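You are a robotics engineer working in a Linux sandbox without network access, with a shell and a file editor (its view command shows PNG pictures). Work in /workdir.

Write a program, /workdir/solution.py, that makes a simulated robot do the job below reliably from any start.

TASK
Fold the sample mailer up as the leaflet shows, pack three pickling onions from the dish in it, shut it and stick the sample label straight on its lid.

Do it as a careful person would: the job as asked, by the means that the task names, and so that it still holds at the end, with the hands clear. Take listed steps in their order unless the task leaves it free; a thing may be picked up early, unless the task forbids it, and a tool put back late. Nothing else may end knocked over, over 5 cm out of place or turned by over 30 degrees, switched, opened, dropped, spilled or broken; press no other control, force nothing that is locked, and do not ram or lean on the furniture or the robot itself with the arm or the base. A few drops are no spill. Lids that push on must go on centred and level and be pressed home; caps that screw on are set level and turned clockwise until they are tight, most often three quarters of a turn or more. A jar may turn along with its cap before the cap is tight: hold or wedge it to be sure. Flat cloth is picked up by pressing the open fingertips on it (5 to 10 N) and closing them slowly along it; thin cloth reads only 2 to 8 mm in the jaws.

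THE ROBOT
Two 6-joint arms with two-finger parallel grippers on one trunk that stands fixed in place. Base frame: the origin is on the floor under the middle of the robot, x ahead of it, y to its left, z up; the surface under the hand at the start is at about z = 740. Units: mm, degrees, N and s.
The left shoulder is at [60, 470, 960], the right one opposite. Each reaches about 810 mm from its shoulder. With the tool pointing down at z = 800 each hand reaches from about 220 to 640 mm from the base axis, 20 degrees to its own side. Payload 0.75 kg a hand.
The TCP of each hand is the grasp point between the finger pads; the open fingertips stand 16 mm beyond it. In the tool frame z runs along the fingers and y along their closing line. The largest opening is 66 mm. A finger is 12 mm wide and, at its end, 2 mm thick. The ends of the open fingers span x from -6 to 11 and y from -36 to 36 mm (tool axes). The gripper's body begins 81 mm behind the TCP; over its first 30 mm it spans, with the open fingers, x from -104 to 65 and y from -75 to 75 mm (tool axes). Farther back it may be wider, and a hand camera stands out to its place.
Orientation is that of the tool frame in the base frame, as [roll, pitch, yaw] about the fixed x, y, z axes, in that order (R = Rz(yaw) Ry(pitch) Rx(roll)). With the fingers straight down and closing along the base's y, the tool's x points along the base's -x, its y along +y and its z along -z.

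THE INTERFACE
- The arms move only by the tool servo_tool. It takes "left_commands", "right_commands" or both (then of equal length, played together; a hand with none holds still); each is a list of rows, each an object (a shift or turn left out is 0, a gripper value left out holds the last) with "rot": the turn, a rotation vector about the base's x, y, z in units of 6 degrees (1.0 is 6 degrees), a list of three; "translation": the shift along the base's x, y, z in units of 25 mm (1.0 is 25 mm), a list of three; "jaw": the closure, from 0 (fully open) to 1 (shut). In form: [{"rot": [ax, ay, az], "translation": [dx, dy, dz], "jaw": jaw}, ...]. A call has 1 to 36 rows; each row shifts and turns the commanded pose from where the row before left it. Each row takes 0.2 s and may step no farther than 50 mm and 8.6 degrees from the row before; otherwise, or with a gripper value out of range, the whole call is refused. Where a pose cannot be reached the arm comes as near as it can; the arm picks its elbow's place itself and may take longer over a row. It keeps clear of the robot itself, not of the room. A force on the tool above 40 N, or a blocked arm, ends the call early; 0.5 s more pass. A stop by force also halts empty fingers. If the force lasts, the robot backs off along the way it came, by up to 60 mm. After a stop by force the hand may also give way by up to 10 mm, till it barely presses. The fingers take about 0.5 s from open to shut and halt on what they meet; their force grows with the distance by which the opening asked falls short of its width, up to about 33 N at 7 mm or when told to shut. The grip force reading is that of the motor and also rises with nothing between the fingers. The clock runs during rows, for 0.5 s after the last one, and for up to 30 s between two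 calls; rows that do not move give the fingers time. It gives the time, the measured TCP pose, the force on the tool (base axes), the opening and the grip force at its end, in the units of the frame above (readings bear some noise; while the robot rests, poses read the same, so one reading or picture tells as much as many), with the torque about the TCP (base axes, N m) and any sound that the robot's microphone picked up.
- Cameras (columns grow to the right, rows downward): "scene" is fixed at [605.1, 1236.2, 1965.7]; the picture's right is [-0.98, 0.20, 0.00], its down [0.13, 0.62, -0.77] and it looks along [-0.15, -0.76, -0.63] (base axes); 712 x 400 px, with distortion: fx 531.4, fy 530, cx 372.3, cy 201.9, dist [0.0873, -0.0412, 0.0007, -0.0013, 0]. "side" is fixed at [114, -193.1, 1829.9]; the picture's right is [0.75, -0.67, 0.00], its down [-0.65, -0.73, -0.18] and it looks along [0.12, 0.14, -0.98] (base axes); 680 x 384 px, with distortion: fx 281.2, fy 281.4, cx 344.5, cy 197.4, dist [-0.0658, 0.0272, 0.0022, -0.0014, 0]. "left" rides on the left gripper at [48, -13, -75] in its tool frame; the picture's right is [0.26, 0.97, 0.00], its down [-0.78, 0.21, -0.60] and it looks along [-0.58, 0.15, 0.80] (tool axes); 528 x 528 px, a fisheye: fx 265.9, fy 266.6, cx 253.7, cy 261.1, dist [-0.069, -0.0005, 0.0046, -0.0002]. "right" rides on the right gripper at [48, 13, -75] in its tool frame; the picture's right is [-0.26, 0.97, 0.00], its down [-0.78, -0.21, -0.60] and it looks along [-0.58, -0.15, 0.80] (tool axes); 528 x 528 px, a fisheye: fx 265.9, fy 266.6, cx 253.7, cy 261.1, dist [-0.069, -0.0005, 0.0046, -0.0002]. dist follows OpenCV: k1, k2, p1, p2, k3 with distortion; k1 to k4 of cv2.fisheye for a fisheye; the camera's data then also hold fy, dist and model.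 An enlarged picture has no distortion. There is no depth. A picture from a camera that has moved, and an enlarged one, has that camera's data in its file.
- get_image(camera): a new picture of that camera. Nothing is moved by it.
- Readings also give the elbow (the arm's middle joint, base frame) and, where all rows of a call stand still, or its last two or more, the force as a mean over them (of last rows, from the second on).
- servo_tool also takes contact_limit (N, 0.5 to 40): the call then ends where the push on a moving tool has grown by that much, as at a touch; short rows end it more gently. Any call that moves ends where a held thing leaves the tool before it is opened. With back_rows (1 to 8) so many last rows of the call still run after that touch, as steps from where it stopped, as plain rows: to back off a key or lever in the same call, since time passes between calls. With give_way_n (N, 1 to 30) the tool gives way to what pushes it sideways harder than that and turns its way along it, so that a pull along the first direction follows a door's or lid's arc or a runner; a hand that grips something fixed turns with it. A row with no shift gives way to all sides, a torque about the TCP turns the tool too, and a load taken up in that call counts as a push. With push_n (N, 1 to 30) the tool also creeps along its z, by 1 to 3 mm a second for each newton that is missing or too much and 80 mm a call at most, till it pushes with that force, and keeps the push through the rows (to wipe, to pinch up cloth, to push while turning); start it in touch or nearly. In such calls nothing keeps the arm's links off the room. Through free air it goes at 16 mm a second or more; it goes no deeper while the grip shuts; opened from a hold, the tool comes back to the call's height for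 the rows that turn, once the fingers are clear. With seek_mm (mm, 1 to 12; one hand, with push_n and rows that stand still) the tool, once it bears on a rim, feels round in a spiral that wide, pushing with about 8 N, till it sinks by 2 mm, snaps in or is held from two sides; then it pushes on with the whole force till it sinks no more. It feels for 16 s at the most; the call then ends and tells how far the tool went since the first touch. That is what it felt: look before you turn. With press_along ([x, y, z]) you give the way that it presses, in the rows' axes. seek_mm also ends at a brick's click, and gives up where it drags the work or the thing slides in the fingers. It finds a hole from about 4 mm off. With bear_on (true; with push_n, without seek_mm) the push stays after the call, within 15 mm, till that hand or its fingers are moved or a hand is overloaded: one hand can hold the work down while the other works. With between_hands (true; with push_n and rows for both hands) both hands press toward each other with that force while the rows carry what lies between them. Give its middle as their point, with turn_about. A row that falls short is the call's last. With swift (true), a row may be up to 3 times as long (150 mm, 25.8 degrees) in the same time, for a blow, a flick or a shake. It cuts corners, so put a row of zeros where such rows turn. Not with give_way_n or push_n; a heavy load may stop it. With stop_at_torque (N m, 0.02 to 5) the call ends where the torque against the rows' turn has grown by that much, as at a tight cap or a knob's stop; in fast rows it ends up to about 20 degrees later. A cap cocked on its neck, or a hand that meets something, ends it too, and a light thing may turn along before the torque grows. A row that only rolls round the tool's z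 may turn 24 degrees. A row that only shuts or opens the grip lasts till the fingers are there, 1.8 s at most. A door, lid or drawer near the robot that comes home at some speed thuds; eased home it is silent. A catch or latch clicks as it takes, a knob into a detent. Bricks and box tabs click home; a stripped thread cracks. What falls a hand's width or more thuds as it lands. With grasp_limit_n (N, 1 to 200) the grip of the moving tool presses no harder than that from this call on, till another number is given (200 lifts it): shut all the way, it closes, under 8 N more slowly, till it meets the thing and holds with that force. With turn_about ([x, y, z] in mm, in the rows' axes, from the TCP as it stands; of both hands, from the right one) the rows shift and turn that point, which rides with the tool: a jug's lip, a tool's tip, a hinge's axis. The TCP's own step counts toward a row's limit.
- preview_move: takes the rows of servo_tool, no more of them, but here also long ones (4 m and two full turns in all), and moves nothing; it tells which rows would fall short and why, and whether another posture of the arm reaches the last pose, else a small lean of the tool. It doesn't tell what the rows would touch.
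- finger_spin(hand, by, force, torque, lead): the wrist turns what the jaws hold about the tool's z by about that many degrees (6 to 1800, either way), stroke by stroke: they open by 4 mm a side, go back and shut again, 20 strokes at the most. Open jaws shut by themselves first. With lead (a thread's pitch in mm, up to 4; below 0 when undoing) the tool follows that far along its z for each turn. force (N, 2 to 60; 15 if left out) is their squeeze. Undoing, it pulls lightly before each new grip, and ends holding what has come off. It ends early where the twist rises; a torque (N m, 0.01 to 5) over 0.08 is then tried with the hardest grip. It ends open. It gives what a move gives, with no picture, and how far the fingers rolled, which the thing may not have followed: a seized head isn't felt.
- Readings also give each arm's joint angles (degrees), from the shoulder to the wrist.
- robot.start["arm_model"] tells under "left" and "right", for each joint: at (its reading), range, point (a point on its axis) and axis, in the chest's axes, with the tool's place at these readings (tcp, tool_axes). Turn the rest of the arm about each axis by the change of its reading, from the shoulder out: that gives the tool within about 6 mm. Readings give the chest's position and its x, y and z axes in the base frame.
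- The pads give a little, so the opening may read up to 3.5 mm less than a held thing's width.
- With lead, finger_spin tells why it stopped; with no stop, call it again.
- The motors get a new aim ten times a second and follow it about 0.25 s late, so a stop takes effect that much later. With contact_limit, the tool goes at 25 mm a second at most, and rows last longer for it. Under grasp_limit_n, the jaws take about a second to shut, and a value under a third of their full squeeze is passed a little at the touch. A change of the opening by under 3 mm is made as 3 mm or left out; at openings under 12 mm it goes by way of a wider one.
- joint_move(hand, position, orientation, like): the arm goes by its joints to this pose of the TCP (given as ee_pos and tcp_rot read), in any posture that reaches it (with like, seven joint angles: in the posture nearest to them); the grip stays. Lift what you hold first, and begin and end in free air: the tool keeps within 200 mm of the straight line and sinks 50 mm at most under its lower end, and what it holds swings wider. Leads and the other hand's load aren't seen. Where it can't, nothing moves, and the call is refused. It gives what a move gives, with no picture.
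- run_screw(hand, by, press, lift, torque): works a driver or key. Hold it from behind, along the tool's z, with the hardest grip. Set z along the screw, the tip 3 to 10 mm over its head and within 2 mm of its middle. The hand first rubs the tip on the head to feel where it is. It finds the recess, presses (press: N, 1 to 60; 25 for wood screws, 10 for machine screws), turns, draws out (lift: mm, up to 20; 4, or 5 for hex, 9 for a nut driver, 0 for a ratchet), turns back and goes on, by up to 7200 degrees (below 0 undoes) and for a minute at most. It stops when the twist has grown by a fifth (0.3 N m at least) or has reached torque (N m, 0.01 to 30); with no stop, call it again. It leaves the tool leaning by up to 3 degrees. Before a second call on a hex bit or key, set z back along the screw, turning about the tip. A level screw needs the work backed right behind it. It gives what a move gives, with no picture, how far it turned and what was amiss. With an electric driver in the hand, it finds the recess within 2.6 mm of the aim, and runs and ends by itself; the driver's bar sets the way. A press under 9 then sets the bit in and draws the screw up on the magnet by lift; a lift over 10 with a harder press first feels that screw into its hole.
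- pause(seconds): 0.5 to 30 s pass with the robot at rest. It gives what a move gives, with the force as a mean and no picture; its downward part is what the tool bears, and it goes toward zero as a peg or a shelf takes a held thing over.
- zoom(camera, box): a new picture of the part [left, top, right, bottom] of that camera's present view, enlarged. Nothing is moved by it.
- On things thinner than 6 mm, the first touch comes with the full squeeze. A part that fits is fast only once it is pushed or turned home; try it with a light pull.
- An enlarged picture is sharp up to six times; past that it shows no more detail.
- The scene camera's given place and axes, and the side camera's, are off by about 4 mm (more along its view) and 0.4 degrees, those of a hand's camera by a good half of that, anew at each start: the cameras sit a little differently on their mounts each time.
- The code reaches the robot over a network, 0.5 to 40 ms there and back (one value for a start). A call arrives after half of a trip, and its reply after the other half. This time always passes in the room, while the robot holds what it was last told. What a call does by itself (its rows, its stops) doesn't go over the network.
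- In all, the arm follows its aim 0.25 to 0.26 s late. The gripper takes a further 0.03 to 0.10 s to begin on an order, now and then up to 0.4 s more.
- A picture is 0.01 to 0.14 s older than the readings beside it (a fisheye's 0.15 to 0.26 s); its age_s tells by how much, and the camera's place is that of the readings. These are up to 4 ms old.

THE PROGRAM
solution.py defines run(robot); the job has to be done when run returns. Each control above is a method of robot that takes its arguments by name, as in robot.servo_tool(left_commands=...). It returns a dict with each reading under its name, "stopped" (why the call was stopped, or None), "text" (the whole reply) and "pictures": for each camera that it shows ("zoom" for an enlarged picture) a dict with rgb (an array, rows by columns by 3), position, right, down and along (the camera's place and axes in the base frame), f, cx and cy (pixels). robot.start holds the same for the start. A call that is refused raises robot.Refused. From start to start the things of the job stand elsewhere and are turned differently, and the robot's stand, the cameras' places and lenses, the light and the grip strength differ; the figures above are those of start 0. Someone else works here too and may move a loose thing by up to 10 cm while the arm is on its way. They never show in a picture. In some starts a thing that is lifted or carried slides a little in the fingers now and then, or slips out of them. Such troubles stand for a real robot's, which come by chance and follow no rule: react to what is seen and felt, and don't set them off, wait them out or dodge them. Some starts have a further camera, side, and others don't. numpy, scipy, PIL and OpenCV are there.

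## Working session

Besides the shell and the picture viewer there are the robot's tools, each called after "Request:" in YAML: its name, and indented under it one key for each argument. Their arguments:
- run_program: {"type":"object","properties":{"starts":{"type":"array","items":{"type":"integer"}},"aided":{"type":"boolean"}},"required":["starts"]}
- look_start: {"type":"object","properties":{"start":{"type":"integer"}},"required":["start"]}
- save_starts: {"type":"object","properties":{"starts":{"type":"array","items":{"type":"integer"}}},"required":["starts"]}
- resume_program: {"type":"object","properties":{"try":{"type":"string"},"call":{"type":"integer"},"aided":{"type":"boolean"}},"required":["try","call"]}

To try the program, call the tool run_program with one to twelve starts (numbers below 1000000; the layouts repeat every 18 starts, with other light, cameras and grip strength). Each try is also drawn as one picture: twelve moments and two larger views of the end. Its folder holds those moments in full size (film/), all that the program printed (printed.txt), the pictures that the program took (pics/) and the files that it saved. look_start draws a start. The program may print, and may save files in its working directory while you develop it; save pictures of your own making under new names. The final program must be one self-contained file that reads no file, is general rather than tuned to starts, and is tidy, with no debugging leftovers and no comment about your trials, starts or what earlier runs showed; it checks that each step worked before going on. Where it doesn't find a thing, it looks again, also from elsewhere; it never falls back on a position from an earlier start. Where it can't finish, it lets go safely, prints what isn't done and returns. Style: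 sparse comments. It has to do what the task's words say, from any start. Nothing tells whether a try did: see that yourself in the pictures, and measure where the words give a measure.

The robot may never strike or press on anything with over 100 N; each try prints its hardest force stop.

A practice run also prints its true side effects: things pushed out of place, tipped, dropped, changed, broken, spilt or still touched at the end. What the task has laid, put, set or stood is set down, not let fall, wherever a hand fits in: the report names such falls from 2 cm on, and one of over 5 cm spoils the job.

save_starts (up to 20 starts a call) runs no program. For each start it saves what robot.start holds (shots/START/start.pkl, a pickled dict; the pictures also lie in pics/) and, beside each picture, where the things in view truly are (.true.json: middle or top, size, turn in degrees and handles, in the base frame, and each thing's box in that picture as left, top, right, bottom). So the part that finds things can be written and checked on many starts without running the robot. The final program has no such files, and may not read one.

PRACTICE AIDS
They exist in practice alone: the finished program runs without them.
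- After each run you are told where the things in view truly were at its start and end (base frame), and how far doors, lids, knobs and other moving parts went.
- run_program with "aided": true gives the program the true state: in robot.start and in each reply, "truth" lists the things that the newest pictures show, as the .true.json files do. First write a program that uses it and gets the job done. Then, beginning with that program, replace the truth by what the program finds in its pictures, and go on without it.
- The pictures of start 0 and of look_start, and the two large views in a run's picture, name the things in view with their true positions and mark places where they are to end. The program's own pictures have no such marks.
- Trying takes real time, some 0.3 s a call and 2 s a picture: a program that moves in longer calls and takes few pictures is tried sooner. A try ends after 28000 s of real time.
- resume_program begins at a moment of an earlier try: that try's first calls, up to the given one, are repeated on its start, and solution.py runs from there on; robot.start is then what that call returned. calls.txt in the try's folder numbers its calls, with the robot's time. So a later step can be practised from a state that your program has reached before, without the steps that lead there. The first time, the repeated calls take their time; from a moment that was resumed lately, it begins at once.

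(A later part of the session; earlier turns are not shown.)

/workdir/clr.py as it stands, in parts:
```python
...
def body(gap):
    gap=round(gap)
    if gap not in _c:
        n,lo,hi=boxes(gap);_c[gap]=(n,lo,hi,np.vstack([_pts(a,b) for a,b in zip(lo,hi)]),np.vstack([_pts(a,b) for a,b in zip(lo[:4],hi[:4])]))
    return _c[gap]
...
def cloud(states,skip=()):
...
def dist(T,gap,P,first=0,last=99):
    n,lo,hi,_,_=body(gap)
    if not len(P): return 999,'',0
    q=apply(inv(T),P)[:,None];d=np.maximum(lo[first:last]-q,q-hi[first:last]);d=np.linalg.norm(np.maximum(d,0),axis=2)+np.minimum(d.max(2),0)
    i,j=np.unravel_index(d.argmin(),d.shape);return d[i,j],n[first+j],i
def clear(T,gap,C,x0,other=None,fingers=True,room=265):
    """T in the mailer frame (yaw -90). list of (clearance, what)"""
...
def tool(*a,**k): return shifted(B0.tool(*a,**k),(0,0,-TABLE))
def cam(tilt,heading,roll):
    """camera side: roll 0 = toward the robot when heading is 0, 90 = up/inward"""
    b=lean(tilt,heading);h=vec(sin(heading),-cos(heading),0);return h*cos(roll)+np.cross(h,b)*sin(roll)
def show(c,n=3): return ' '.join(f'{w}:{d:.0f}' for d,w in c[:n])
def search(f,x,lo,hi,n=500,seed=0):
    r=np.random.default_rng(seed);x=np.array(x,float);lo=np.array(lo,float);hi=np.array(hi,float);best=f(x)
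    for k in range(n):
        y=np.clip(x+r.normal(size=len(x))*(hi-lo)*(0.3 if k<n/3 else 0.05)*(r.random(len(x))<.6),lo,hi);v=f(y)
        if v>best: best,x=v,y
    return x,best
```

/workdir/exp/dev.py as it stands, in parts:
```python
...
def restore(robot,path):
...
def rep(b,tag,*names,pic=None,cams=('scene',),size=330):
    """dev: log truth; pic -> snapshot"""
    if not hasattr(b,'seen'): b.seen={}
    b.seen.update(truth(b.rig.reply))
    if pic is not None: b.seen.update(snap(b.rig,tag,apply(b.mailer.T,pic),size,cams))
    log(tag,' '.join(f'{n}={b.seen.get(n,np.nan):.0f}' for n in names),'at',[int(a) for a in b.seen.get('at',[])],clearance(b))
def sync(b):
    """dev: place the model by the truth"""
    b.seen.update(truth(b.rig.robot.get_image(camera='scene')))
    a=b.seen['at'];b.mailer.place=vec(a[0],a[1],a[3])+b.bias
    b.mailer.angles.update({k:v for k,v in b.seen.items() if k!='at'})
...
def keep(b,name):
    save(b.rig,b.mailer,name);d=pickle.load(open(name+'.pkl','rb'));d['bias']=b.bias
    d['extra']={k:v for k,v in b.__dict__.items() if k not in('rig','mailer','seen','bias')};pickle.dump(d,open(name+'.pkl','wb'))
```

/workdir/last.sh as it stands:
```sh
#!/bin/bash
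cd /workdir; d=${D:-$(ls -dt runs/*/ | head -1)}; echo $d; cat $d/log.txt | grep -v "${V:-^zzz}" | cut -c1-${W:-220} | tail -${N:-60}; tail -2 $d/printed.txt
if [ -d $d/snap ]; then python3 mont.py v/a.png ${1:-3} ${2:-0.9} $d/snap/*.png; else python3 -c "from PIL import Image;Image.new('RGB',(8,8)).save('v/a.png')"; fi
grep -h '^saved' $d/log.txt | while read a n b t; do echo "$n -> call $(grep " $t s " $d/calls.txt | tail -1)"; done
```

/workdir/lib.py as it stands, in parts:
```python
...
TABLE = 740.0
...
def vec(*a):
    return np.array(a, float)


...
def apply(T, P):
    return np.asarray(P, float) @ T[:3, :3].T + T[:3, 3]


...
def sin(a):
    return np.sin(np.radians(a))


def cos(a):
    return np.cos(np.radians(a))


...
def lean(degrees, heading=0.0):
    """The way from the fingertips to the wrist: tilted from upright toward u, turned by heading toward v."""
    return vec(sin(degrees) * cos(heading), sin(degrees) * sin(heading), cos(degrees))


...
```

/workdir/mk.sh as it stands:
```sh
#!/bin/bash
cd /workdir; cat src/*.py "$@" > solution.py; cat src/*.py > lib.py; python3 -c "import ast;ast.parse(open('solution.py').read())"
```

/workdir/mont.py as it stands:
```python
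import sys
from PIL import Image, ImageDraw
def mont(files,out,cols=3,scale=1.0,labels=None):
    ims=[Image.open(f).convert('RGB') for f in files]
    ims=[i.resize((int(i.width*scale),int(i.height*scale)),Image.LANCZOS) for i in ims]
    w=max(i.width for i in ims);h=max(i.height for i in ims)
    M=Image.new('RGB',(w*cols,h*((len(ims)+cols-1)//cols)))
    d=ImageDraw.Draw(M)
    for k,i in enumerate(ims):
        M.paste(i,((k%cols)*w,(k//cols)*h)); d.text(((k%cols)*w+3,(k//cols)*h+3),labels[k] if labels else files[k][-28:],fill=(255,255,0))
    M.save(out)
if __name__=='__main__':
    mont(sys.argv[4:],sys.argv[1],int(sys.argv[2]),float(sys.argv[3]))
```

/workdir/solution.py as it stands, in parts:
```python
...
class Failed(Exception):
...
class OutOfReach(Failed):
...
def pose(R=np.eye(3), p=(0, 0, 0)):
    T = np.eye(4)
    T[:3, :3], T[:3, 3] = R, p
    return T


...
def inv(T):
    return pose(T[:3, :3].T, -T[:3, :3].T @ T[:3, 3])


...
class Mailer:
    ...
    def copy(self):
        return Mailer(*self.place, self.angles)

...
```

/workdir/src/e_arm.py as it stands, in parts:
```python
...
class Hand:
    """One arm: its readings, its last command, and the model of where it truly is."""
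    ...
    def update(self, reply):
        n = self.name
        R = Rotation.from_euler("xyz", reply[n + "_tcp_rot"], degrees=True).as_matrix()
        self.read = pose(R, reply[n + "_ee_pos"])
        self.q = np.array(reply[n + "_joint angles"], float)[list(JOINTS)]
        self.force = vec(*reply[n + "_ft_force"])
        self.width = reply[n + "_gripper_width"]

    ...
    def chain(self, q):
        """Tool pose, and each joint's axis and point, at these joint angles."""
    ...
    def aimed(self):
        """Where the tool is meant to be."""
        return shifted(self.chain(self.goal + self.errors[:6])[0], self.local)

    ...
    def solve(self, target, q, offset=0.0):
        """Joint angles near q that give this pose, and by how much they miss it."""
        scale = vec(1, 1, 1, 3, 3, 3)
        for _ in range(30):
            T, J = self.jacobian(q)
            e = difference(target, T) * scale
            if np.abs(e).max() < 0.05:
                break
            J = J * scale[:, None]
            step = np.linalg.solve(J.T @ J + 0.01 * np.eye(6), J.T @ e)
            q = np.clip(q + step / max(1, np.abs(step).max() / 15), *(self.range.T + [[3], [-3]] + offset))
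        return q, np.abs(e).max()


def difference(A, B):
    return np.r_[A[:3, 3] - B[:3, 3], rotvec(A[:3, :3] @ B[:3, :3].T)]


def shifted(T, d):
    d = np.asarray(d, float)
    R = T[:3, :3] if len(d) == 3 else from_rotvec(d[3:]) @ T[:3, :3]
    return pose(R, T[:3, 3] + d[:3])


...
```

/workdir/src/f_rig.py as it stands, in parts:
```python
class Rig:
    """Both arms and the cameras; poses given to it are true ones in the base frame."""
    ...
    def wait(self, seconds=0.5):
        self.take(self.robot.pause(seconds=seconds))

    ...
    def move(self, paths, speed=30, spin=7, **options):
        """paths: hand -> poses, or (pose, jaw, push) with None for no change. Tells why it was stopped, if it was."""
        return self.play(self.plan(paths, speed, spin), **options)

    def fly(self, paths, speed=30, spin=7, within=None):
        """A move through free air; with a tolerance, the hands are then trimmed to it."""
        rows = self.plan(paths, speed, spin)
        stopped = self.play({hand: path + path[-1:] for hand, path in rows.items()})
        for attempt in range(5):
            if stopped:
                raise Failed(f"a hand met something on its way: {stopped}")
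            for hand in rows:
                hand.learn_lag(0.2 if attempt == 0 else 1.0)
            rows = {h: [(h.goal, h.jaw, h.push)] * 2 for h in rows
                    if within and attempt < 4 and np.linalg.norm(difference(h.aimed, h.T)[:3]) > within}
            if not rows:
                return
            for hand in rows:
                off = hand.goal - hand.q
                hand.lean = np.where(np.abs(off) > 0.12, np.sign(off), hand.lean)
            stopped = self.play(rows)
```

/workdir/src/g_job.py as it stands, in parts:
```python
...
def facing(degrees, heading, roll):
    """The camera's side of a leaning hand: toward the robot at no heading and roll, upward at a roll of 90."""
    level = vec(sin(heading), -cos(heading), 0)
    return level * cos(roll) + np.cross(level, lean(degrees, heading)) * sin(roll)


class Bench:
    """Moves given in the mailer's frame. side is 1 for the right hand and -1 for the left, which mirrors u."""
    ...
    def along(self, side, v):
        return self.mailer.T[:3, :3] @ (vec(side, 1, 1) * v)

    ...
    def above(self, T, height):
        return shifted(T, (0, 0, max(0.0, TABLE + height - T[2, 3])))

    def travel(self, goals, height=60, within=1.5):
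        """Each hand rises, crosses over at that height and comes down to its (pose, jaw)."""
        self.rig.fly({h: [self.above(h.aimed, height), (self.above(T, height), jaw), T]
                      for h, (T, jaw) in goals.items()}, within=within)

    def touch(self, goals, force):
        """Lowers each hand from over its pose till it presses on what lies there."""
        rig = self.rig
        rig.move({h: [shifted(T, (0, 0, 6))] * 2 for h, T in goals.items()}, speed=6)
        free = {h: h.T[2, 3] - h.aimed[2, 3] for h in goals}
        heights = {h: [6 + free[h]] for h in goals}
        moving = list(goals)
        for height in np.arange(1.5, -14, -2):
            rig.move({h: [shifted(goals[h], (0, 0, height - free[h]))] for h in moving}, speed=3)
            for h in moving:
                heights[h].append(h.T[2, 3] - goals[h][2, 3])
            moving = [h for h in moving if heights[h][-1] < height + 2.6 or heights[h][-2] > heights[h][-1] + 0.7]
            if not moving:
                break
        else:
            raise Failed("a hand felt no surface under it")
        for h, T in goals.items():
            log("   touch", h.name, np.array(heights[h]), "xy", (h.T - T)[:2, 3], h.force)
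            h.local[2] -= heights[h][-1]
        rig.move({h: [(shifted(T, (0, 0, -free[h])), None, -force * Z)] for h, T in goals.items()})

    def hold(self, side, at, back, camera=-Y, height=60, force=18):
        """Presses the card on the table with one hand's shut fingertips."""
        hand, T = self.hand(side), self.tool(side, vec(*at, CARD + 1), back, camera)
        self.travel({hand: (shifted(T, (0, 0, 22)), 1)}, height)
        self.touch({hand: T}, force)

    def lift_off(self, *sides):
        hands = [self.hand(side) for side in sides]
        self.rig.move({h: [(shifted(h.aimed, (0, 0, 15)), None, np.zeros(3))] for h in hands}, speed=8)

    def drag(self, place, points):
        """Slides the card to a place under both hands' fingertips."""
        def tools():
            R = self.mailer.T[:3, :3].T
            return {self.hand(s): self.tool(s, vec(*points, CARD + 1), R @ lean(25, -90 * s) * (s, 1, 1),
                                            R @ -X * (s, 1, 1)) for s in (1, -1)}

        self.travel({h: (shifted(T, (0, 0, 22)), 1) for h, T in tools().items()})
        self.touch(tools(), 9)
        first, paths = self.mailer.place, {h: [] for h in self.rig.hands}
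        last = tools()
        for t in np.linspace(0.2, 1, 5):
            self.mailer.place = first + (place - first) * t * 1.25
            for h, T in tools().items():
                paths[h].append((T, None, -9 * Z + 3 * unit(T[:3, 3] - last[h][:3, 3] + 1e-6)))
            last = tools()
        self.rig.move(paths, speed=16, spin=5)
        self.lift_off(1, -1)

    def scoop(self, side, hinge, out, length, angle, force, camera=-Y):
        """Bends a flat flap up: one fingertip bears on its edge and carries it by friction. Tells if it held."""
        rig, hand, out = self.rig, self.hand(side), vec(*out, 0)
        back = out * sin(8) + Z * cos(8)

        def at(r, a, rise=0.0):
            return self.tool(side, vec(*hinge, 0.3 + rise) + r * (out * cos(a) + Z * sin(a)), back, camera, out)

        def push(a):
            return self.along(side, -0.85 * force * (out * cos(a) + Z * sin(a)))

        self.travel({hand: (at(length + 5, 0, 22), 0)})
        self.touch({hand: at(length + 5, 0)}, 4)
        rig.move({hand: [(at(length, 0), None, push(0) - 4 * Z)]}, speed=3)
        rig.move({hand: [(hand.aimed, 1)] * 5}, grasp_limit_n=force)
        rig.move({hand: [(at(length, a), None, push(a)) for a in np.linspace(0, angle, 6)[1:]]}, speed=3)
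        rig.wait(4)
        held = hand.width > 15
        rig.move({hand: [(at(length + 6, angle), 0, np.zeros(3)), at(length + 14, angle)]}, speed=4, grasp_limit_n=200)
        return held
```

View /workdir/v/a.png

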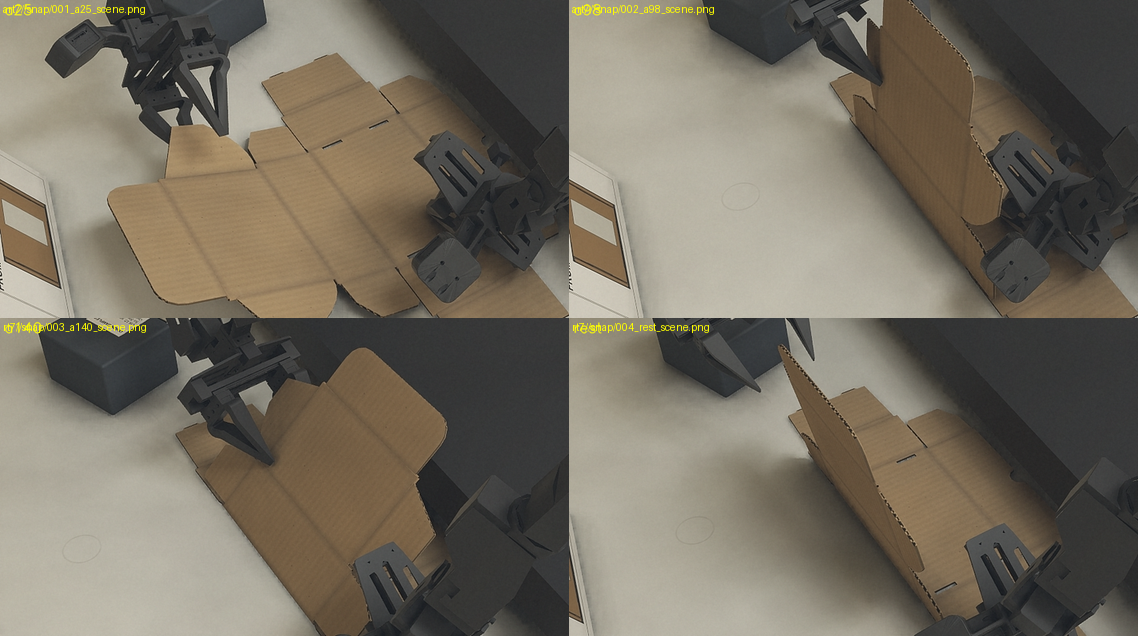

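```bash
cd /workdir
cat > t.py <<'E'
from clr import *
C=cloud([{'back':85,'lid':2,'front':a} for a in (30,60,90,115,138)])
x0=390
def P(a,u=30,r=50,c=-X): return tool(1,vec(u,-56.5-r*cos(a)-2*sin(a),1.5+r*sin(a)-2*cos(a)),lean(20,-90),c,-Y)
for cc in (-X,X):
  for a in (10,60,100,140): print(a,show(clear(P(a,c=cc),66,cloud([{'back':85,'lid':2}]),x0)))
def c(x): 
    T=tool(-1,vec(x[0],x[1],4),lean(x[2],x[3]),cam(*x[2:]))
    return sorted(clear(T,0,C,x0)+[(min(dist(P(a),66,apply(T,body(0)[3]))[0] for a in (10,90,140))-10,'hands')])
for r in (0,180,90,-90):
    x,b=search(lambda x:c(x)[0][0]-0.03*x[0],(30,20,40,-20,r),(0,0,10,-70,r-50),(55,40,55,30,r+50),200)
    print(x,show(c(x)))
E
python3 t.py
```

```text
10 platform:24 table:82 f0+-back:98
60 platform:47 f0+-lid:78 table:118
100 f0+-lid:45 platform:81 table:125
140 f0+-lid:14 table:109 platform:111
10 platform:24 table:82 f0--back:98
60 platform:47 f0--lid:78 table:118
100 f0--lid:45 platform:81 table:125
140 f0--lid:14 table:109 platform:111
[ 50.2   1.   37.2 -12.7  50. ] f4+-frontearL:-6 hands:10 table:37
[ 50.9  17.7  40.4 -13.4 165. ] f5--frontearL:-4 hands:10 table:23
[ 27.5  12.7  44.4  -9.2 138.3] f3+-front:-4 hands:-2 table:18
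[  53.2    1.5   41.1  -15.2 -116.3] f5--frontearL:-6 hands:5 table:23
```

```bash
cd /workdir && cat > t.py <<'E'
from clr import *
C=cloud([{'back':81,'lid':2,'front':a} for a in (60,90,115,138)])
x0=390
def P(a,u=50,r=50,c=-X,hd=-75): return tool(1,vec(u,-56.5-r*cos(a)-2*sin(a),1.5+r*sin(a)-2*cos(a)),lean(21,hd),c,-Y)
PS=[P(a) for a in (10,90,140)]
def c(x): 
    T=tool(-1,vec(x[0],x[1],4),lean(x[2],x[3]),cam(*x[2:]));A=apply(T,body(0)[3][::3])
    return sorted(clear(T,0,C,x0)+[(min(dist(p,66,A)[0] for p in PS)-10,'hands')])
for r in (0,90,180):
  for s in (0,1):
    x,b=search(lambda x:c(x)[0][0]-0.03*x[0],(50,28,25,0,r),(10,10,5,-50,r-45),(70,45,55,30,r+45),300,s)
    print(x,show(c(x)))
E
time python3 t.py
```

```text
[ 59.7  10.   15.2 -18.9  36.2] rail-lid:-3 hands:23 table:75
[ 58.2  39.1  33.7 -29.1  11.9] f5+-front:0 table:38 hands:41
[ 30.5  13.9  40.9  -9.4 135. ] f5--front:-3 hands:22 table:27
[ 67.5  45.   30.8 -50.  135. ] cam-wingL:3 hands:20 table:48
[ 51.5  34.1  46.9  -0.7 185.9] f6+-wingL:1 table:10 onions:59
[ 70.   28.5  28.9 -31.7 144.9] f5--frontearL:1 hands:32 table:49
real	0m12.708s
user	0m12.744s
sys	0m0.073s
```

```bash
cd /workdir && python3 - <<'E'
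s=open('src/e_arm.py').read()
s=s.replace('''        return q, np.abs(e).max()
''','''        return q, np.abs(e).max()

    def posture(self, target):
        """Joint angles for a pose, with the elbow up and the wrist bent down."""
        for roll in (0, 110, -110):
            q, miss = self.solve(shifted(target, -self.local), vec(40, 20, 80, 0, 70, roll), self.errors[:6])
            if miss < 1.5 and q[4] > 0:
                return q - self.errors[:6]
        raise OutOfReach(f"the {self.name} hand can't reach {np.round(target[:3, 3])}")
''')
open('src/e_arm.py','w').write(s)
s=open('src/f_rig.py').read()
s=s.replace('''    def fly(self''','''    def swing(self, goals):
        """Takes each hand to its (pose, jaw) by the joints, so that the wrist rolls the way it can."""
        ends = {h: h.posture(T) for h, (T, _) in goals.items()}
        count = 1
        for hand, q in ends.items():
            poses = [hand.chain(p)[0] for p in np.linspace(hand.goal, q, 9)]
            d = np.array([difference(A, B) for A, B in zip(poses, poses[1:])]) * 8
            count = max(count, *np.linalg.norm(d[:, :3], axis=1) / 32, *np.linalg.norm(d[:, 3:], axis=1) / 7.5)
        rows = {h: [(p, goals[h][1], np.zeros(3)) for p in np.linspace(h.goal, q, int(count) + 2)[1:]]
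                for h, q in ends.items()}
        if stopped := self.play(rows):
            raise Failed(f"a hand met something on its way: {stopped}")

    def fly(self''')
open('src/f_rig.py','w').write(s)
s=open('src/g_job.py').read()
s=s.replace('''    def touch(self''','''    def park(self, *sides, toward=None, jaw=0):
        """Lifts hands away to their own sides of the mailer, and there turns them like the pose they go to next."""
        goals = {self.hand(s): self.tool(s, vec(235, -25, 125), Z) for s in sides}
        self.rig.fly({h: [self.above(h.aimed, 125), pose(h.aimed[:3, :3], T[:3, 3])] for h, T in goals.items()})
        self.rig.swing({h: (T if toward is None else pose(toward[:3, :3], T[:3, 3]), jaw) for h, T in goals.items()})

    def go(self, side, T, jaw, height=60):
        """Brings a hand to a pose; a wide turn of the wrist is made beside the mailer."""
        hand = self.hand(side)
        if np.abs(hand.posture(T) - hand.goal)[3:].max() > 60:
            self.park(side, toward=T, jaw=jaw)
        self.travel({hand: (T, jaw)}, height)

    def expect(self, **angles):
        self.mailer.angles.update(angles)

    def touch(self''')
s=s.replace("self.travel({hand: (shifted(T, (0, 0, 22)), 1)}, height)","self.go(side, shifted(T, (0, 0, 22)), 1, height)")
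s=s.replace("self.travel({hand: (at(length + 5, 0, 22), 0)})","self.go(side, at(length + 5, 0, 22), 0, height)").replace("force, camera=-Y):\n        \"\"\"Bends","force, camera=-Y, height=60):\n        \"\"\"Bends")
s=s.replace('''def tools():
            R = self.mailer.T[:3, :3].T''','''def tools():
            R = self.mailer.T[:3, :3].T''')
open('src/g_job.py','w').write(s)
E
cat > src/h_fold.py <<'E'


def suffix(side):
    return "R" if side > 0 else "L"


class Folder(Bench):
    """The folds of the leaflet. Creases spring back by nearly half, so each is bent well past square."""

    def front_wall(self):
        rig, hand = self.rig, self.hand(1)

        def at(a, r, u, down=0.0):
            out, inward = vec(0, -cos(a), sin(a)), vec(0, sin(a), cos(a))
            T = self.tool(1, vec(u, -56.5, 1.5) + r * out - 2 * inward, lean(20, -90), -X, -Y)
            return T, 0, self.along(1, 3.3 * a / r * (inward - down * out))

        self.hold(-1, (45, 5), lean(35, -25), facing(35, -25, 0), height=90)
        self.scoop(1, (45, -56.5), (0, -1), 64.9, 38, 7, camera=-X, height=100)
        rep(self, 'scooped', 'front')
        rig.move({hand: [(at(8, r, 45)[0], 0) for r in (78, 60)]}, speed=8)
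        self.expect(front=100)
        rig.move({hand: [at(a, 52, 45) for a in (25, 40, 55, 70, 85, 100)]}, speed=5)
        rep(self, 'up', 'front', 'back')
        rig.wait(2)
        rig.move({hand: [(at(a, 56, 45)[0], 0, np.zeros(3)) for a in (70, 45, 30)]}, speed=8)
        self.expect(front=50)
        self.lift_off(-1)
        rep(self, 'rest', 'front', 'back');sync(self)
        self.hold(-1, (165, 10), lean(30), height=100)
        rig.fly({hand: [at(30, 58, -25)[0]]})
        self.expect(front=138)
        rig.move({hand: [at(a, r, -25, 0.5) for a, r in ((55, 59), (75, 58), (95, 54), (115, 50), (130, 47), (141, 45))]},
                 speed=4)
        rep(self, 'over', 'front', 'back', pic=(0, 0, 40))
        rig.wait(10)
        rig.move({hand: [(at(a, 50, -25)[0], 0, np.zeros(3)) for a in (110, 85, 60)]}, speed=8)
        self.expect(front=79)
        rig.fly({hand: [self.above(hand.aimed, 110)]})
        rep(self, 'rest', 'front', 'back')

    def ear(self, side, end):
        """end is 1 at the back wall and -1 at the front wall."""
        rig, hand = self.rig, self.hand(side)
        name = ("back" if end > 0 else "front") + "ear" + suffix(side)

        def at(a, r, force=0.0):
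            out, inward = vec(cos(a), -end * sin(a), 0), vec(-sin(a), -end * cos(a), 0)
            tip = vec(95, end * 58.5, 22) + r * out - (3 + 6 * abs(cos(a))) * inward
            return self.tool(side, tip, lean(45)), 1, self.along(side, force * inward)

        start = at(-25, 45)[0]
        self.go(side, shifted(start, self.along(side, 45 * X)), 1, height=40)
        rig.fly({hand: [start]})
        self.expect(**{name: 130})
        rig.move({hand: [at(a, r, 0.03 * a) for a, r in ((0, 40), (30, 40), (55, 38), (80, 38), (105, 38), (132, 38))]},
                 speed=6)
        rep(self, name, name, 'front', 'back', pic=(0, 0, 40))
        rig.wait(8)
        rig.move({hand: [(at(100, 40)[0], 1, np.zeros(3)), self.tool(side, vec(150, end * 15, 25), lean(45))]}, speed=10)
        self.expect(**{name: 72})
        rep(self, 'rest', name, 'front', 'back')
E
cat > dry.py <<'E'
"""kinematic dry run of solution.py: catches reach errors and logs clearances"""
import sys,os,traceback,pickle,numpy as np
sys.path.insert(0,'/workdir');import clr
os.makedirs('/tmp/dry',exist_ok=True);os.chdir('/tmp/dry')
import solution as S
S.LOG=sys.stdout;LIM=float(os.environ.get('LIM',6));B=[]
def play(self,rows,**o):
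    b=B[0];M=b.mailer;C=clr.cloud([M.angles]);C=(S.apply(M.T,C[0]),C[1]);worst={};notes=[]
    def note(k,d): worst[k]=min(worst.get(k,999),d)
    for h,p in rows.items():
        Q=np.array([h.goal]+[r[0] for r in p]);d=np.abs(np.diff(Q,axis=0)).max()
        if d>22 or np.abs(Q[:,4]).min()<14: notes.append(f'{h.name} step {d:.0f} q6 {np.abs(Q[:,4]).min():.0f}')
        if np.abs(Q[:,5]).max()>165: notes.append(f'{h.name} q7 {np.abs(Q[:,5]).max():.0f}')
    n=len(next(iter(rows.values())))
    for k in sorted(set(list(range(0,n,2))+[n-1])):
        for h,p in rows.items(): h.goal,h.jaw,h.push=p[k];h.q=h.goal.copy();h.read=h.chain(h.q)[0];h.width=66*(1-h.jaw)
        for h in self.hands:
            T=h.T;c=h.name[0]+':';A=S.apply(T,clr.body(h.width)[3]);Bd=S.apply(T,clr.body(h.width)[4])
            d,part,i=clr.dist(T,h.width,C[0],0,4)
            if part: note(c+part+'-'+C[1][i],d-1.5)
            d,part,i=clr.dist(T,h.width,C[0],4)
            if part: note(c+'fing-'+C[1][i],d-1.5)
            note(c+'platform',np.maximum(A[:,0]-175,np.maximum(A[:,2]-850,805-A[:,2])).min());note(c+'table',Bd[:,2].min()-743)
            U=S.apply(S.inv(M.T),A);note(c+'feeder',np.maximum(290-U[:,0],U[:,2]-78).min());note(c+'onions',np.maximum(U[:,0]+275,U[:,2]-48).min())
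        note('hands',clr.dist(self.left.T,self.left.width,A[::2])[0]-15)
    bad=[f'{k} {d:.0f}' for k,d in worst.items() if d<LIM]+notes
    if bad:
        st=[f for f in traceback.extract_stack() if f.filename.endswith('solution.py')]
        print('  !','>'.join(f.name for f in st[1:] if f.name not in('fly','move')),st[min(1,len(st)-1)].lineno,', '.join(bad))
S.Rig.play=play;S.Rig.wait=lambda *a:None;S.Hand.learn_lag=lambda *a:None
S.Bench.touch=lambda self,goals,force:self.rig.move({h:[T] for h,T in goals.items()})
S.snap=lambda *a,**k:{};S.truth=lambda r:{};S.sync=lambda b:None;S.keep=lambda *a:None;S.rep=lambda *a,**k:None
def load(robot,path,cls):
    g,M=S.restore(robot,path);g.reply={};b=cls(g,M);b.seen={};b.bias=0
    b.__dict__.update(pickle.load(open(path,'rb')).get('extra',{}));B.append(b);return b
S.load=load;S.DRY=True
try: S.run(None)
except Exception as e:
    tb=traceback.extract_tb(sys.exc_info()[2]);print('FAIL',repr(e));[print('  ',f.lineno,f.line[:110]) for f in tb[1:4]+tb[-1:]]
E
sed -i 's/self.mailer.place = first + (place - first) \* t \* 1.25/self.mailer.place = first + (place - first) * t * 1.2/' src/g_job.py
cat > exp/e11.py <<'E'

def run(robot):
    b=load(robot,'/workdir/runs/035_start7/s4.pkl',Folder);g=b.rig;L,R=g.hands
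    b.park(1)
    b.drag(vec(385,-30,-90),(165,0));sync(b);rep(b,'drag','back')
    if 'DRY' in globals(): b.mailer.place=vec(385,-30,-90)
    keep(b,'s5')
    b.front_wall();sync(b);keep(b,'s6')
    b.ear(1,-1);b.ear(1,1)
    b.lift_off(-1);sync(b)
    b.hold(1,(165,0),lean(30))
    b.ear(-1,-1);b.ear(-1,1);b.lift_off(1);sync(b);keep(b,'s7')
E
./mk.sh exp/dev.py exp/e11.py; time python3 dry.py
```

```text
  ! park 742 l:rail-wingL 3
  ! park>swing 743 l:rail-wingL 3
  ! drag 802 r:feeder 5
  ! front_wall>hold>go>travel 842 r:rail-wingR -3, l:lump-wingL -13
  ! front_wall>hold 842 l:lump-wingL -13, r:rail-wingR -3, left step 9 q6 13
  ! front_wall>scoop>go>park 843 l:lump-wingL -13
  ! front_wall>scoop>go>park>swing 843 l:lump-wingL -13
  ! front_wall>scoop>go>travel 843 l:lump-wingL -13
  ! front_wall>scoop 843 l:lump-wingL -13
  ! front_wall>scoop 843 l:lump-wingL -13
  ! front_wall>scoop 843 l:lump-wingL -13
  ! front_wall>scoop 843 l:lump-wingL -13
  ! front_wall>scoop 843 l:lump-wingL -13
FAIL OutOfReach("the right hand can't reach [285. -77. 792.] ([ 66.  31. 101. -20.  43. 168.])")
   1015 b.front_wall();sync(b);keep(b,'s6')
   845 rig.move({hand: [(at(8, r, 45)[0], 0) for r in (78, 60)]}, speed=8)
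   666 return self.play(self.plan(paths, speed, spin), **options)
   636 raise OutOfReach(f"the {hand.name} hand can't reach {np.round(target[:3, 3])} ({np.round(q[hand])})")
real	0m1.438s
user	0m1.385s
sys	0m0.142s
```

```bash
cd /workdir && python3 - <<'E'
s=open('src/h_fold.py').read()
s=s.replace("lean(20, -90), -X, -Y)","lean(20, -70), vec(-2, -1, 0), -Y)")
s=s.replace("self.hold(-1, (45, 5), lean(35, -25), facing(35, -25, 0), height=90)","self.hold(-1, (45, 0), lean(30, -10), Y, height=90)")
s=s.replace("camera=-X, height","camera=vec(-6, -1, 0), height")
open('src/h_fold.py','w').write(s)
s=open('exp/e11.py').read()
s=s.replace("(165,0));","(160,-30));b.park(1,-1);").replace("b.park(1)\n","b.park(1,-1)\n")
open('exp/e11.py','w').write(s)
E
./mk.sh exp/dev.py exp/e11.py; python3 dry.py
```

```text
  ! drag>travel 793 right step 23 q6 22, left step 22 q6 21
FAIL OutOfReach("the left hand can't reach [362. 205. 881.]")
   1015 b.front_wall();sync(b);keep(b,'s6')
   842 self.hold(-1, (45, 0), lean(30, -10), Y, height=90)
   779 self.go(side, shifted(T, (0, 0, 22)), 1, height)
   568 raise OutOfReach(f"the {self.name} hand can't reach {np.round(target[:3, 3])}")
```

```bash
cd /workdir && cat > t.py <<'E'
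import solution as S,pickle,numpy as np
from solution import *
S.Rig.wait=lambda *a:None
g,M=restore(None,'/workdir/runs/035_start7/s4.pkl');M.place=vec(385,-30,-90);b=Folder(g,M);h=g.left
print(h.range.T,h.goal)
T=b.tool(-1,vec(45,0,26),lean(30,-10),Y);print(h.posture(T))
T=pose(T[:3,:3],(362,205,881))
for roll in (0,110,-110): print(h.solve(T,vec(40,20,80,0,70,roll)))
E
python3 t.py
```

```text
[[-175. -104.    2. -175. -105. -175.]
 [ 175.   70.  178.  175.  126.  175.]] [ 43.6  26.2 123.1  68.9  24.  -19.9]
[  49.2   40.2   91.    34.3   28.7 -160.3]
(array([  30.4,    8.1,  122.3,   40.3,   36. , -172. ]), np.float64(17.353686620570407))
(array([ 30.3,   8.1, 122.3,  40.4,  36. , 172. ]), np.float64(23.945621270362736))
(array([  30.4,    8.1,  122.3,   40.3,   36. , -172. ]), np.float64(17.353686620570258))
```

```bash
cd /workdir && python3 - <<'E'
import re
s=open('src/f_rig.py').read()
a=s.index("    def swing");b=s.index("    def fly(")
s=s[:a]+'''    def swing(self, goals):
        """Takes each hand to its (joint angles, jaw) by the joints, so that the wrist rolls the way it can."""
        count = 1
        for hand, (q, _) in goals.items():
            poses = [hand.chain(p)[0] for p in np.linspace(hand.goal, q, 9)]
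            d = np.array([difference(A, B) for A, B in zip(poses, poses[1:])]) * 8
            count = max(count, *np.linalg.norm(d[:, :3], axis=1) / 32, *np.linalg.norm(d[:, 3:], axis=1) / 7.5)
        rows = {h: [(p, jaw, np.zeros(3)) for p in np.linspace(h.goal, q, int(count) + 2)[1:]]
                for h, (q, jaw) in goals.items()}
        if stopped := self.play(rows):
            raise Failed(f"a hand met something on its way: {stopped}")

'''+s[b:]
open('src/f_rig.py','w').write(s)
s=open('src/g_job.py').read()
a=s.index("    def travel");b=s.index("    def expect")
s=s[:a]+'''    def rise(self, hands, height):
        paths = {h: [(self.above(h.aimed, height), None, np.zeros(3))] for h in hands if h.aimed[2, 3] < TABLE + height - 2}
        if paths:
            self.rig.fly(paths)

    def rest(self, hand):
        """Joint angles at which a hand waits on its own side of the mailer."""
        return hand.posture(self.tool(-hand.side, vec(250, -25, 130), Z))

    def park(self, *sides, height=100):
        hands = [self.hand(side) for side in sides]
        self.rise(hands, height)
        self.rig.swing({h: (np.r_[self.rest(h)[:3], h.goal[3:]], h.jaw) for h in hands})
        self.rig.swing({h: (self.rest(h), h.jaw) for h in hands})

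    def travel(self, goals, height=60, within=1.5):
        """Each hand rises, crosses over at that height and comes down to its (pose, jaw)."""
        self.rise(goals, height)
        ends = {h: (h.posture(self.above(T, height)), jaw) for h, (T, jaw) in goals.items()}
        turning = {h: end for h, end in ends.items() if np.abs(end[0] - h.goal)[3:].max() > 70}
        if turning:
            self.rig.swing({h: (np.r_[self.rest(h)[:3], h.goal[3:]], h.jaw) for h in turning})
            self.rig.swing({h: (np.r_[h.goal[:3], q[3:]], jaw) for h, (q, jaw) in turning.items()})
        self.rig.swing(ends)
        self.rig.fly({h: [T] for h, (T, _) in goals.items()}, within=within)

    def go(self, side, T, jaw, height=60):
        self.travel({self.hand(side): (T, jaw)}, height)

'''+s[b:]
open('src/g_job.py','w').write(s)
E
./mk.sh exp/dev.py exp/e11.py; python3 dry.py
```

```text
  ! front_wall>hold>go>travel>swing 852 l:cam-lid -7
  ! front_wall>hold>go>travel 852 l:cam-lid -6
  ! front_wall>hold 852 l:cam-lid -3
  ! front_wall>scoop>go>travel>swing 853 l:cam-lid -3
  ! front_wall>scoop>go>travel>swing 853 l:cam-lid -3
  ! front_wall>scoop>go>travel>swing 853 l:cam-lid -3
  ! front_wall>scoop>go>travel 853 l:cam-lid -3
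  ! front_wall>scoop 853 l:cam-lid -3
  ! front_wall>scoop 853 l:cam-lid -3
  ! front_wall>scoop 853 l:cam-lid -3
  ! front_wall>scoop 853 l:cam-lid -3
  ! front_wall>scoop 853 l:cam-lid -3
  ! front_wall 855 l:cam-lid -3, r:platform -7
  ! front_wall 857 l:cam-lid -3, r:fing-front -3
  ! front_wall 860 l:cam-lid -3, r:fing-front -0
  ! front_wall>lift_off 862 l:cam-lid -4
  ! front_wall>hold>go>travel>rise 864 l:cam-lid -5, l:cam-tuck -8
  ! front_wall>hold>go>travel>swing 864 l:cam-tuck 2
  ! front_wall>hold 864 l:onions 2
  ! front_wall 865 l:onions 2
  ! front_wall 867 l:onions 2, r:rail-lid -1, r:fing-lid 3
  ! front_wall 871 l:onions 2, r:rail-lid 2, r:fing-lid 5
  ! front_wall 873 l:onions 2
  ! ear>go>travel>swing 887 l:onions 2, r:rail-tuck -3, r:fing-tuck -6
  ! ear>go>travel>swing 887 l:onions 2
  ! ear>go>travel>swing 887 l:onions 2, r:feeder -22
  ! ear>go>travel 887 l:onions 2, r:feeder -22
  ! ear 888 l:onions 2, r:fing-frontearR 5, r:feeder -10
  ! ear 890 l:onions 2, r:lump-wingR -1, r:fing-frontearR 5
  ! ear 894 l:onions 2, r:feeder -5
  ! ear>go>travel>rise 887 l:onions 2, r:feeder -5
  ! ear>go>travel>swing 887 l:onions 2, r:feeder -22
  ! ear>go>travel 887 l:onions 2, r:feeder -22
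  ! ear 888 l:onions 2, r:feeder -10
  ! ear 890 l:onions 2, r:rail-wingR -12, r:fing-wingR -7
  ! ear 894 l:onions 2, r:rail-wingR -9, r:fing-wingR -5, r:feeder -5
  ! lift_off 794 r:feeder -5
  ! hold>go>travel>rise 789 r:feeder 6
  ! hold>go>travel>swing 789 r:feeder 5
  ! hold 790 r:feeder -2
  ! ear>go>travel>rise 887 r:feeder -2
  ! ear>go>travel>swing 887 l:onions -4, r:feeder -2
  ! ear>go>travel 887 l:onions -11, r:feeder -2
  ! ear 888 l:fing-frontearL 4, l:onions -3, r:feeder -2
  ! ear 890 l:lump-wingL -1, l:onions 6, r:feeder -2, l:fing-frontearL 5
  ! ear 894 l:onions 1, r:feeder -2
  ! ear>go>travel>rise 887 l:onions 1, r:feeder -2
  ! ear>go>travel>swing 887 l:onions -5, r:feeder -2
  ! ear>go>travel 887 l:onions -11, r:feeder -2
  ! ear 888 l:onions -3, r:feeder -2
  ! ear 890 l:rail-wingL -4, l:fing-wingL -3, l:onions 6, r:feeder -2
  ! ear 894 l:rail-wingL -0, l:fing-wingL 0, l:onions 1, r:feeder -2
  ! lift_off 794 l:onions 1, r:feeder 2
```

```bash
cd /workdir && cat > t.py <<'E'
import json,glob,numpy as np
for s in range(18):
    T={}
    for f in glob.glob(f'shots/{s}/**/*.true.json',recursive=True):
        d=json.load(open(f));d=d if isinstance(d,list) else d.get('things',d)
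        for t in d: T.setdefault(t['name'],t)
    d=T['dish'];l=T.get('sample label');m=T['sample mailer']
    c,sn=abs(np.cos(np.radians(d['yaw']))),abs(np.sin(np.radians(d['yaw'])))
    e=d['centre'][1]-47.5*sn-122.5*c
    print(s,'m',*map(int,m['centre'][:2]),int(m['yaw']),'dish',*map(int,d['centre'][:2]),int(d['yaw']),'edge',int(e),'lab',l and [*map(int,l['centre'][:2]),int(l['yaw'])],l and int(e-l['centre'][1]))
print(l,set(T))
E
python3 t.py; ls runs | head -8; ls runs/035_start7 runs/035_start7/film | head -30
```

```text
0 m 288 25 -59 dish 366 304 -97 edge 241 lab [315, -438, -63] 679
002_start1
003_start0
004_start0
005_start5
006_start12
007_start1
007_start12
008_start7
runs/035_start7:
calls.txt
film
film.png
log.txt
pics
printed.txt
s2.pkl
s3.pkl
s4.pkl
snap
solution.py

runs/035_start7/film:
00_20s.png
01_27s.png
02_35s.png
03_52s.png
04_64s.png
05_74s.png
06_84s.png
07_97s.png
08_110s.png
09_126s.png
10_150s.png
11_150s.pngTraceback (most recent call last):
  File "/workdir/t.py", line 7, in <module>
    d=T['dish'];l=T.get('sample label');m=T['sample mailer']
      ~^^^^^^^^
KeyError: 'dish'
```

```bash
cd /workdir && sed -i "s/    d=T\['dish'\]/    if 'dish' not in T or 'sample mailer' not in T: print(s,set(n[:14] for n in T));continue\n    d=T['dish']/" t.py && python3 t.py | cut -c1-400
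```

```text
0 m 288 25 -59 dish 366 304 -97 edge 241 lab [315, -438, -63] 679
1 {'sample mailer ', 'sample mailer', 'pickling onion', 'sample label'}
2 {'sample mailer ', 'sample mailer', 'pickling onion', 'sample label'}
3 m 292 -5 -128 dish 416 331 42 edge 208 lab [290, -420, -82] 628
4 m 253 -23 -101 dish 335 335 164 edge 204 lab [316, -431, -84] 635
5 m 247 21 -97 dish 358 293 -112 edge 203 lab [278, -434, -52] 637
6 {'sample mailer ', 'sample mailer', 'pickling onion', 'sample label'}
7 m 338 -23 -60 dish 348 277 -90 edge 229 lab [338, -425, -69] 654
8 {'sample mailer ', 'sample mailer', 'pickling onion', 'sample label'}
9 {'sample mailer ', 'sample mailer', 'pickling onion', 'sample label'}
10 m 266 9 -54 dish 365 380 -84 edge 319 lab [277, -361, -92] 680
11 m 288 25 -72 dish 366 304 -105 edge 226 lab [257, -368, -108] 594
12 {'sample mailer ', 'sample mailer', 'pickling onion', 'sample label'}
13 m 324 -72 -81 dish 346 265 -86 edge 209 lab [254, -446, -94] 655
14 m 330 52 -119 dish 323 356 -93 edge 302 lab [322, -322, -87] 624
15 m 329 24 -114 dish 334 322 -97 edge 259 lab [319, -430, -53] 689
16 m 251 -28 -77 dish 375 277 99 edge 210 lab [319, -439, -66] 649
17 m 231 23 -91 dish 345 337 30 edge 207 lab [311, -379, -124] 586
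{'name': 'sample label', 'centre': [311.0, -379.0, 815.0], 'size': [60.0, 90.0, 0.0], 'yaw': -124.0, 'tilt': 0, 'foot_top_z': [814.0, 816.0], 'box': [414, 131, 433, 159]} {'dish', 'sample mailer right back ear', 'sample mailer left inner wall', 'sample mailer right lid wing', 'sample mailer', 'sample mailer back wall', 'pickling onion', 'sample mailer right wall top', 'sample mailer left wall top'
```

```bash
cd /workdir && python3 - <<'E'
s=open('dry.py').read()
s=s.replace("note(c+'onions',np.maximum(U[:,0]+275,U[:,2]-48).min())","note(c+'onions',np.hypot(np.maximum(U[:,0]+302,0),U[:,2]-24).min()-23)")
s=s.replace("bad=[f'{k} {d:.0f}' for k,d in worst.items() if d<LIM]+notes","bad=[f'{k} {d:.0f}' for k,d in worst.items() if d<min(LIM,LAST.get(k,99)-2)]+notes;LAST.clear();LAST.update(worst)").replace("B=[]","B=[];LAST={}")
s=s.replace("B.append(b);","B.append(b);b.mailer.angles.update(eval(os.environ.get('ANG','{}')));")
open('dry.py','w').write(s)
s=open('src/h_fold.py').read()
s=s.replace("self.hold(-1, (45, 0), lean(30, -10), Y, height=90)","self.steady(-1)")
s=s.replace("self.hold(-1, (165, 10), lean(30), height=100)","self.hold(-1, (165, 10), lean(20), height=100)")
s=s.replace("(at(8, r, 45)[0], 0) for r in (78, 60)","(at(8, r, 45)[0], 0) for r in (72, 60)")
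s=s.replace('''    def front_wall''','''    def steady(self, side):
        """Holds the mailer by its base, between the raised walls."""
        self.hold(side, (45, -5), lean(25, -15), Y, height=90)

    def front_wall''')
a=s.index("        def at(a, r, force=0.0)")
s=s[:a]+'''        back = lean(50, -10)

        def at(a, r, w, force=0.0):
            out, inward = vec(cos(a), -end * sin(a), 0), vec(-sin(a), -end * cos(a), 0)
            tip = vec(95, end * 58.5, w) + r * out - (3 + 6 * abs(cos(a))) * inward
            return self.tool(side, tip, back, facing(50, -10, 0)), 1, self.along(side, force * inward)

        self.go(side, at(-22, 65, 58)[0], 1, height=58)
        rig.fly({hand: [at(-25, 45, 32)[0]]})
        self.expect(**{name: 130})
        rig.move({hand: [at(a, r, w, 0.025 * a) for a, r, w in
                         ((0, 42, 30), (30, 42, 28), (55, 40, 25), (80, 38, 22), (105, 38, 20), (133, 38, 20))]}, speed=6)
        rep(self, name, name, 'front', 'back', pic=(0, 0, 40))
        rig.wait(8)
        self.expect(**{name: 72})
        rig.move({hand: [at(a, r, w) for a, r, w in ((100, 42, 22), (60, 55, 30), (35, 68, 58))]}, speed=10)
        rep(self, 'rest', name, 'front', 'back')
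'''
open('src/h_fold.py','w').write(s)
E
cat > exp/e11.py <<'E'

def run(robot):
    b=load(robot,'/workdir/runs/035_start7/s4.pkl',Folder);g=b.rig;L,R=g.hands
    b.park(1,-1)
    b.drag(vec(385,-30,-90),(150,-30));b.park(1,-1);sync(b);rep(b,'drag','back')
    if 'DRY' in globals(): b.mailer.place=vec(385,-30,-90)
    keep(b,'s5')
    b.front_wall();b.park(-1);sync(b);keep(b,'s6')
    b.steady(1)
    b.ear(-1,-1);b.ear(-1,1);rep(b,'end',pic=(0,0,40));keep(b,'s7')
E
./mk.sh exp/dev.py exp/e11.py; ANG="dict(back=80)" python3 dry.py
```

```text
  ! front_wall>scoop>go>travel 857 hands -1
  ! front_wall 859 r:platform -1
  ! front_wall 861 l:fing-front 1, r:fing-front -3, hands -4
  ! front_wall 871 r:fing-front 6
  ! steady>hold>go>travel>swing 846 r:fing-wingR 5
  ! ear 895 l:fing-frontearL 2
  ! ear 900 l:fing-frontearL -6
  ! ear 893 l:fing-backearL 2
  ! ear 900 l:fing-backearL -6
```

```bash
cd /workdir && sed -i 's/385,-30/400,-30/g' exp/e11.py && python3 - <<'E'
s=open('src/h_fold.py').read()
s=s.replace("        self.steady(-1)\n        self.scoop(1, (45,","        self.hold(-1, (55, 3), lean(30, -8), Y, height=90)\n        self.scoop(1, (55,").replace(", 45)[0], 0",", 55)[0], 0").replace("52, 45)","52, 55)")
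s=s.replace("((100, 42, 22), (60, 55, 30), (35, 68, 58))","((100, 42, 22), (70, 48, 25), (45, 60, 35), (35, 72, 58))")
open('src/h_fold.py','w').write(s)
E
./mk.sh exp/dev.py exp/e11.py; ANG="dict(back=80)" python3 dry.py
```

```text
  ! front_wall>hold 856 left q7 167
  ! front_wall 861 r:fing-front -3
  ! front_wall>lift_off 866 left q7 167
  ! front_wall 871 r:fing-front 6
  ! steady>hold>go>travel>swing 846 r:fing-wingR 6
  ! ear 895 l:fing-frontearL 2
  ! ear 900 l:fing-frontearL -6
  ! ear 893 l:fing-backearL 2
  ! ear 900 l:fing-backearL -6
```

Request:
resume_program:
  try: "035_start7"
  call: 107
  aided: true

```text
start 7: the program ran to its end; ended at 349 s after 105 calls; force stops 0; side effects: ship box is still touched; picture: runs/036_start7/film.png
truly, at the start (base frame, mm): sample mailer middle [338.0, -23.0, 741.0], turned -60.0 degrees; pickling onion middle [272.0, 278.0, 764.0], turned -90.0 degrees; sample mailer inside top [341.0, -21.0, 743.0], turned -60.0 degrees; pickling onion middle [348.0, 272.0, 765.0], turned -90.0 degrees; pickling onion middle [424.0, 277.0, 763.0], turned -90.0 degrees; sample label middle [338.0, -425.0, 815.0], turned -69.0 degrees; sample mailer front wall middle [261.0, -67.0, 741.0], turned to 0.0 degrees (shut 90.0, open 0.0); sample mailer right outer wall middle [403.0, -136.0, 741.0], turned to -0.0 degrees (shut 90.0, open 0.0); sample mailer right front ear middle [322.0, -170.0, 741.0], turned to -0.0 degrees (shut 90.0, open 0.0); dish middle [348.0, 277.0, 749.0], turned -90.0 degrees; sample mailer right wall top middle [421.0, -167.0, 741.0], turned to 0.0 degrees (shut 90.0, open 0.0); sample mailer left back ear middle [353.0, 125.0, 741.0], turned to 0.0 degrees (shut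 90.0, open 0.0); sample mailer left lid wing middle [435.0, 162.0, 741.0], turned to 0.0 degrees (shut 90.0, open 0.0); sample mailer back wall middle [415.0, 22.0, 741.0], turned to -0.0 degrees (shut 90.0, open 0.0); sample mailer right back ear middle [473.0, -83.0, 741.0], turned to 0.0 degrees (shut 90.0, open 0.0); sample mailer right inner wall middle [439.0, -198.0, 741.0], turned to 0.0 degrees (shut 90.0, open 0.0)
truly, at the end (base frame, mm): sample mailer middle [408.0, -24.0, 741.0], turned -87.0 degrees; pickling onion middle [272.0, 278.0, 764.0], turned -90.0 degrees; sample mailer inside top [412.0, -23.0, 743.0], turned -87.0 degrees; pickling onion middle [348.0, 272.0, 765.0], turned -90.0 degrees; pickling onion middle [424.0, 277.0, 763.0], turned -90.0 degrees; sample label middle [338.0, -425.0, 815.0], turned -69.0 degrees; sample mailer left wall top middle [399.0, 143.0, 742.0], turned to 0.9 degrees (shut 90.0, open 0.0); sample mailer left back ear middle [445.0, 79.0, 779.0], turned to 76.7 degrees (shut 90.0, open 0.0); sample mailer left inner wall middle [397.0, 178.0, 742.0], turned to -0.0 degrees (shut 90.0, open 0.0); sample mailer left outer wall middle [401.0, 107.0, 741.0], turned to 0.0 degrees (shut 90.0, open 0.0); sample mailer right outer wall middle [415.0, -154.0, 741.0], turned to 0.0 degrees (shut 90.0, open 0.0); sample mailer back wall middle [475.0, -20.0, 773.0], turned to 72.4 degrees (shut 90.0, open 0.0); sample mailer front wall middle [320.0, -28.0, 742.0], turned to 0.9 degrees (shut 90.0, open 0.0); sample mailer right back ear middle [481.0, -140.0, 771.0], turned to -1.0 degrees (shut 90.0, open 0.0); sample mailer left lid wing middle [495.0, 92.0, 856.0], turned to -0.4 degrees (shut 90.0, open 0.0);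 sample mailer right front ear middle [327.0, -148.0, 742.0], turned to 0.2 degrees (shut 90.0, open 0.0)
truly, parts that move: sample mailer front wall turns from 90 (shut) to 0 (open) degrees: 0 at the start, 0 to 1.2 on the way, 0.9 at the end; sample mailer right outer wall turns from 90 (shut) to 0 (open) degrees: -0 at the start, -0.1 to 0.4 on the way, 0 at the end; sample mailer right front ear turns from 90 (shut) to 0 (open) degrees: -0 at the start, -0 to 0.3 on the way, 0.2 at the end; sample mailer right wall top turns from 90 (shut) to 0 (open) degrees: 0 at the start, 0 to 0.9 on the way, 0.5 at the end; sample mailer left back ear turns from 90 (shut) to 0 (open) degrees: 0 at the start, -3.2 to 130.5 on the way, 76.7 at the end; sample mailer left lid wing turns from 90 (shut) to 0 (open) degrees: 0 at the start, -1 to 0.2 on the way, -0.4 at the end; sample mailer back wall turns from 90 (shut) to 0 (open) degrees: -0 at the start, -0 to 93.4 on the way, 72.4 at the end; sample mailer right back ear turns from 90 (shut) to 0 (open) degrees: 0 at the start, -3.2 to 0.1 on the way, -1 at the end
```

```bash
cd /workdir && V=touch ./last.sh 2 0.8
```

```text
runs/036_start7/
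drag back=nan at [409, -31, 742, -90, 0] 
saved s5 t 177.5
scooped front=1 at [412, -32, 741, -88, 0] 
up front=1 back=71 at [412, -32, 741, -88, 0] 
rest front=1 back=71 at [411, -30, 741, -88, 0] 
over front=1 back=71 at [411, -30, 742, -88, 0] hands 35
rest front=1 back=71 at [411, -30, 742, -88, 0] 
saved s6 t 281.0
frontearL frontearL=0 front=1 back=71 at [408, -23, 741, -87, 0] 
rest frontearL=0 front=1 back=71 at [408, -24, 741, -87, 0] 
backearL backearL=129 front=1 back=72 at [408, -24, 741, -87, 0] 
rest backearL=77 front=1 back=72 at [408, -24, 741, -87, 0] 
end  at [408, -24, 741, -87, 0] 
saved s7 t 348.7
s5 -> call 128 177.5 s get_image
s6 -> call 182 281.0 s get_image
s7 -> call 212 348.7 s zoom
```

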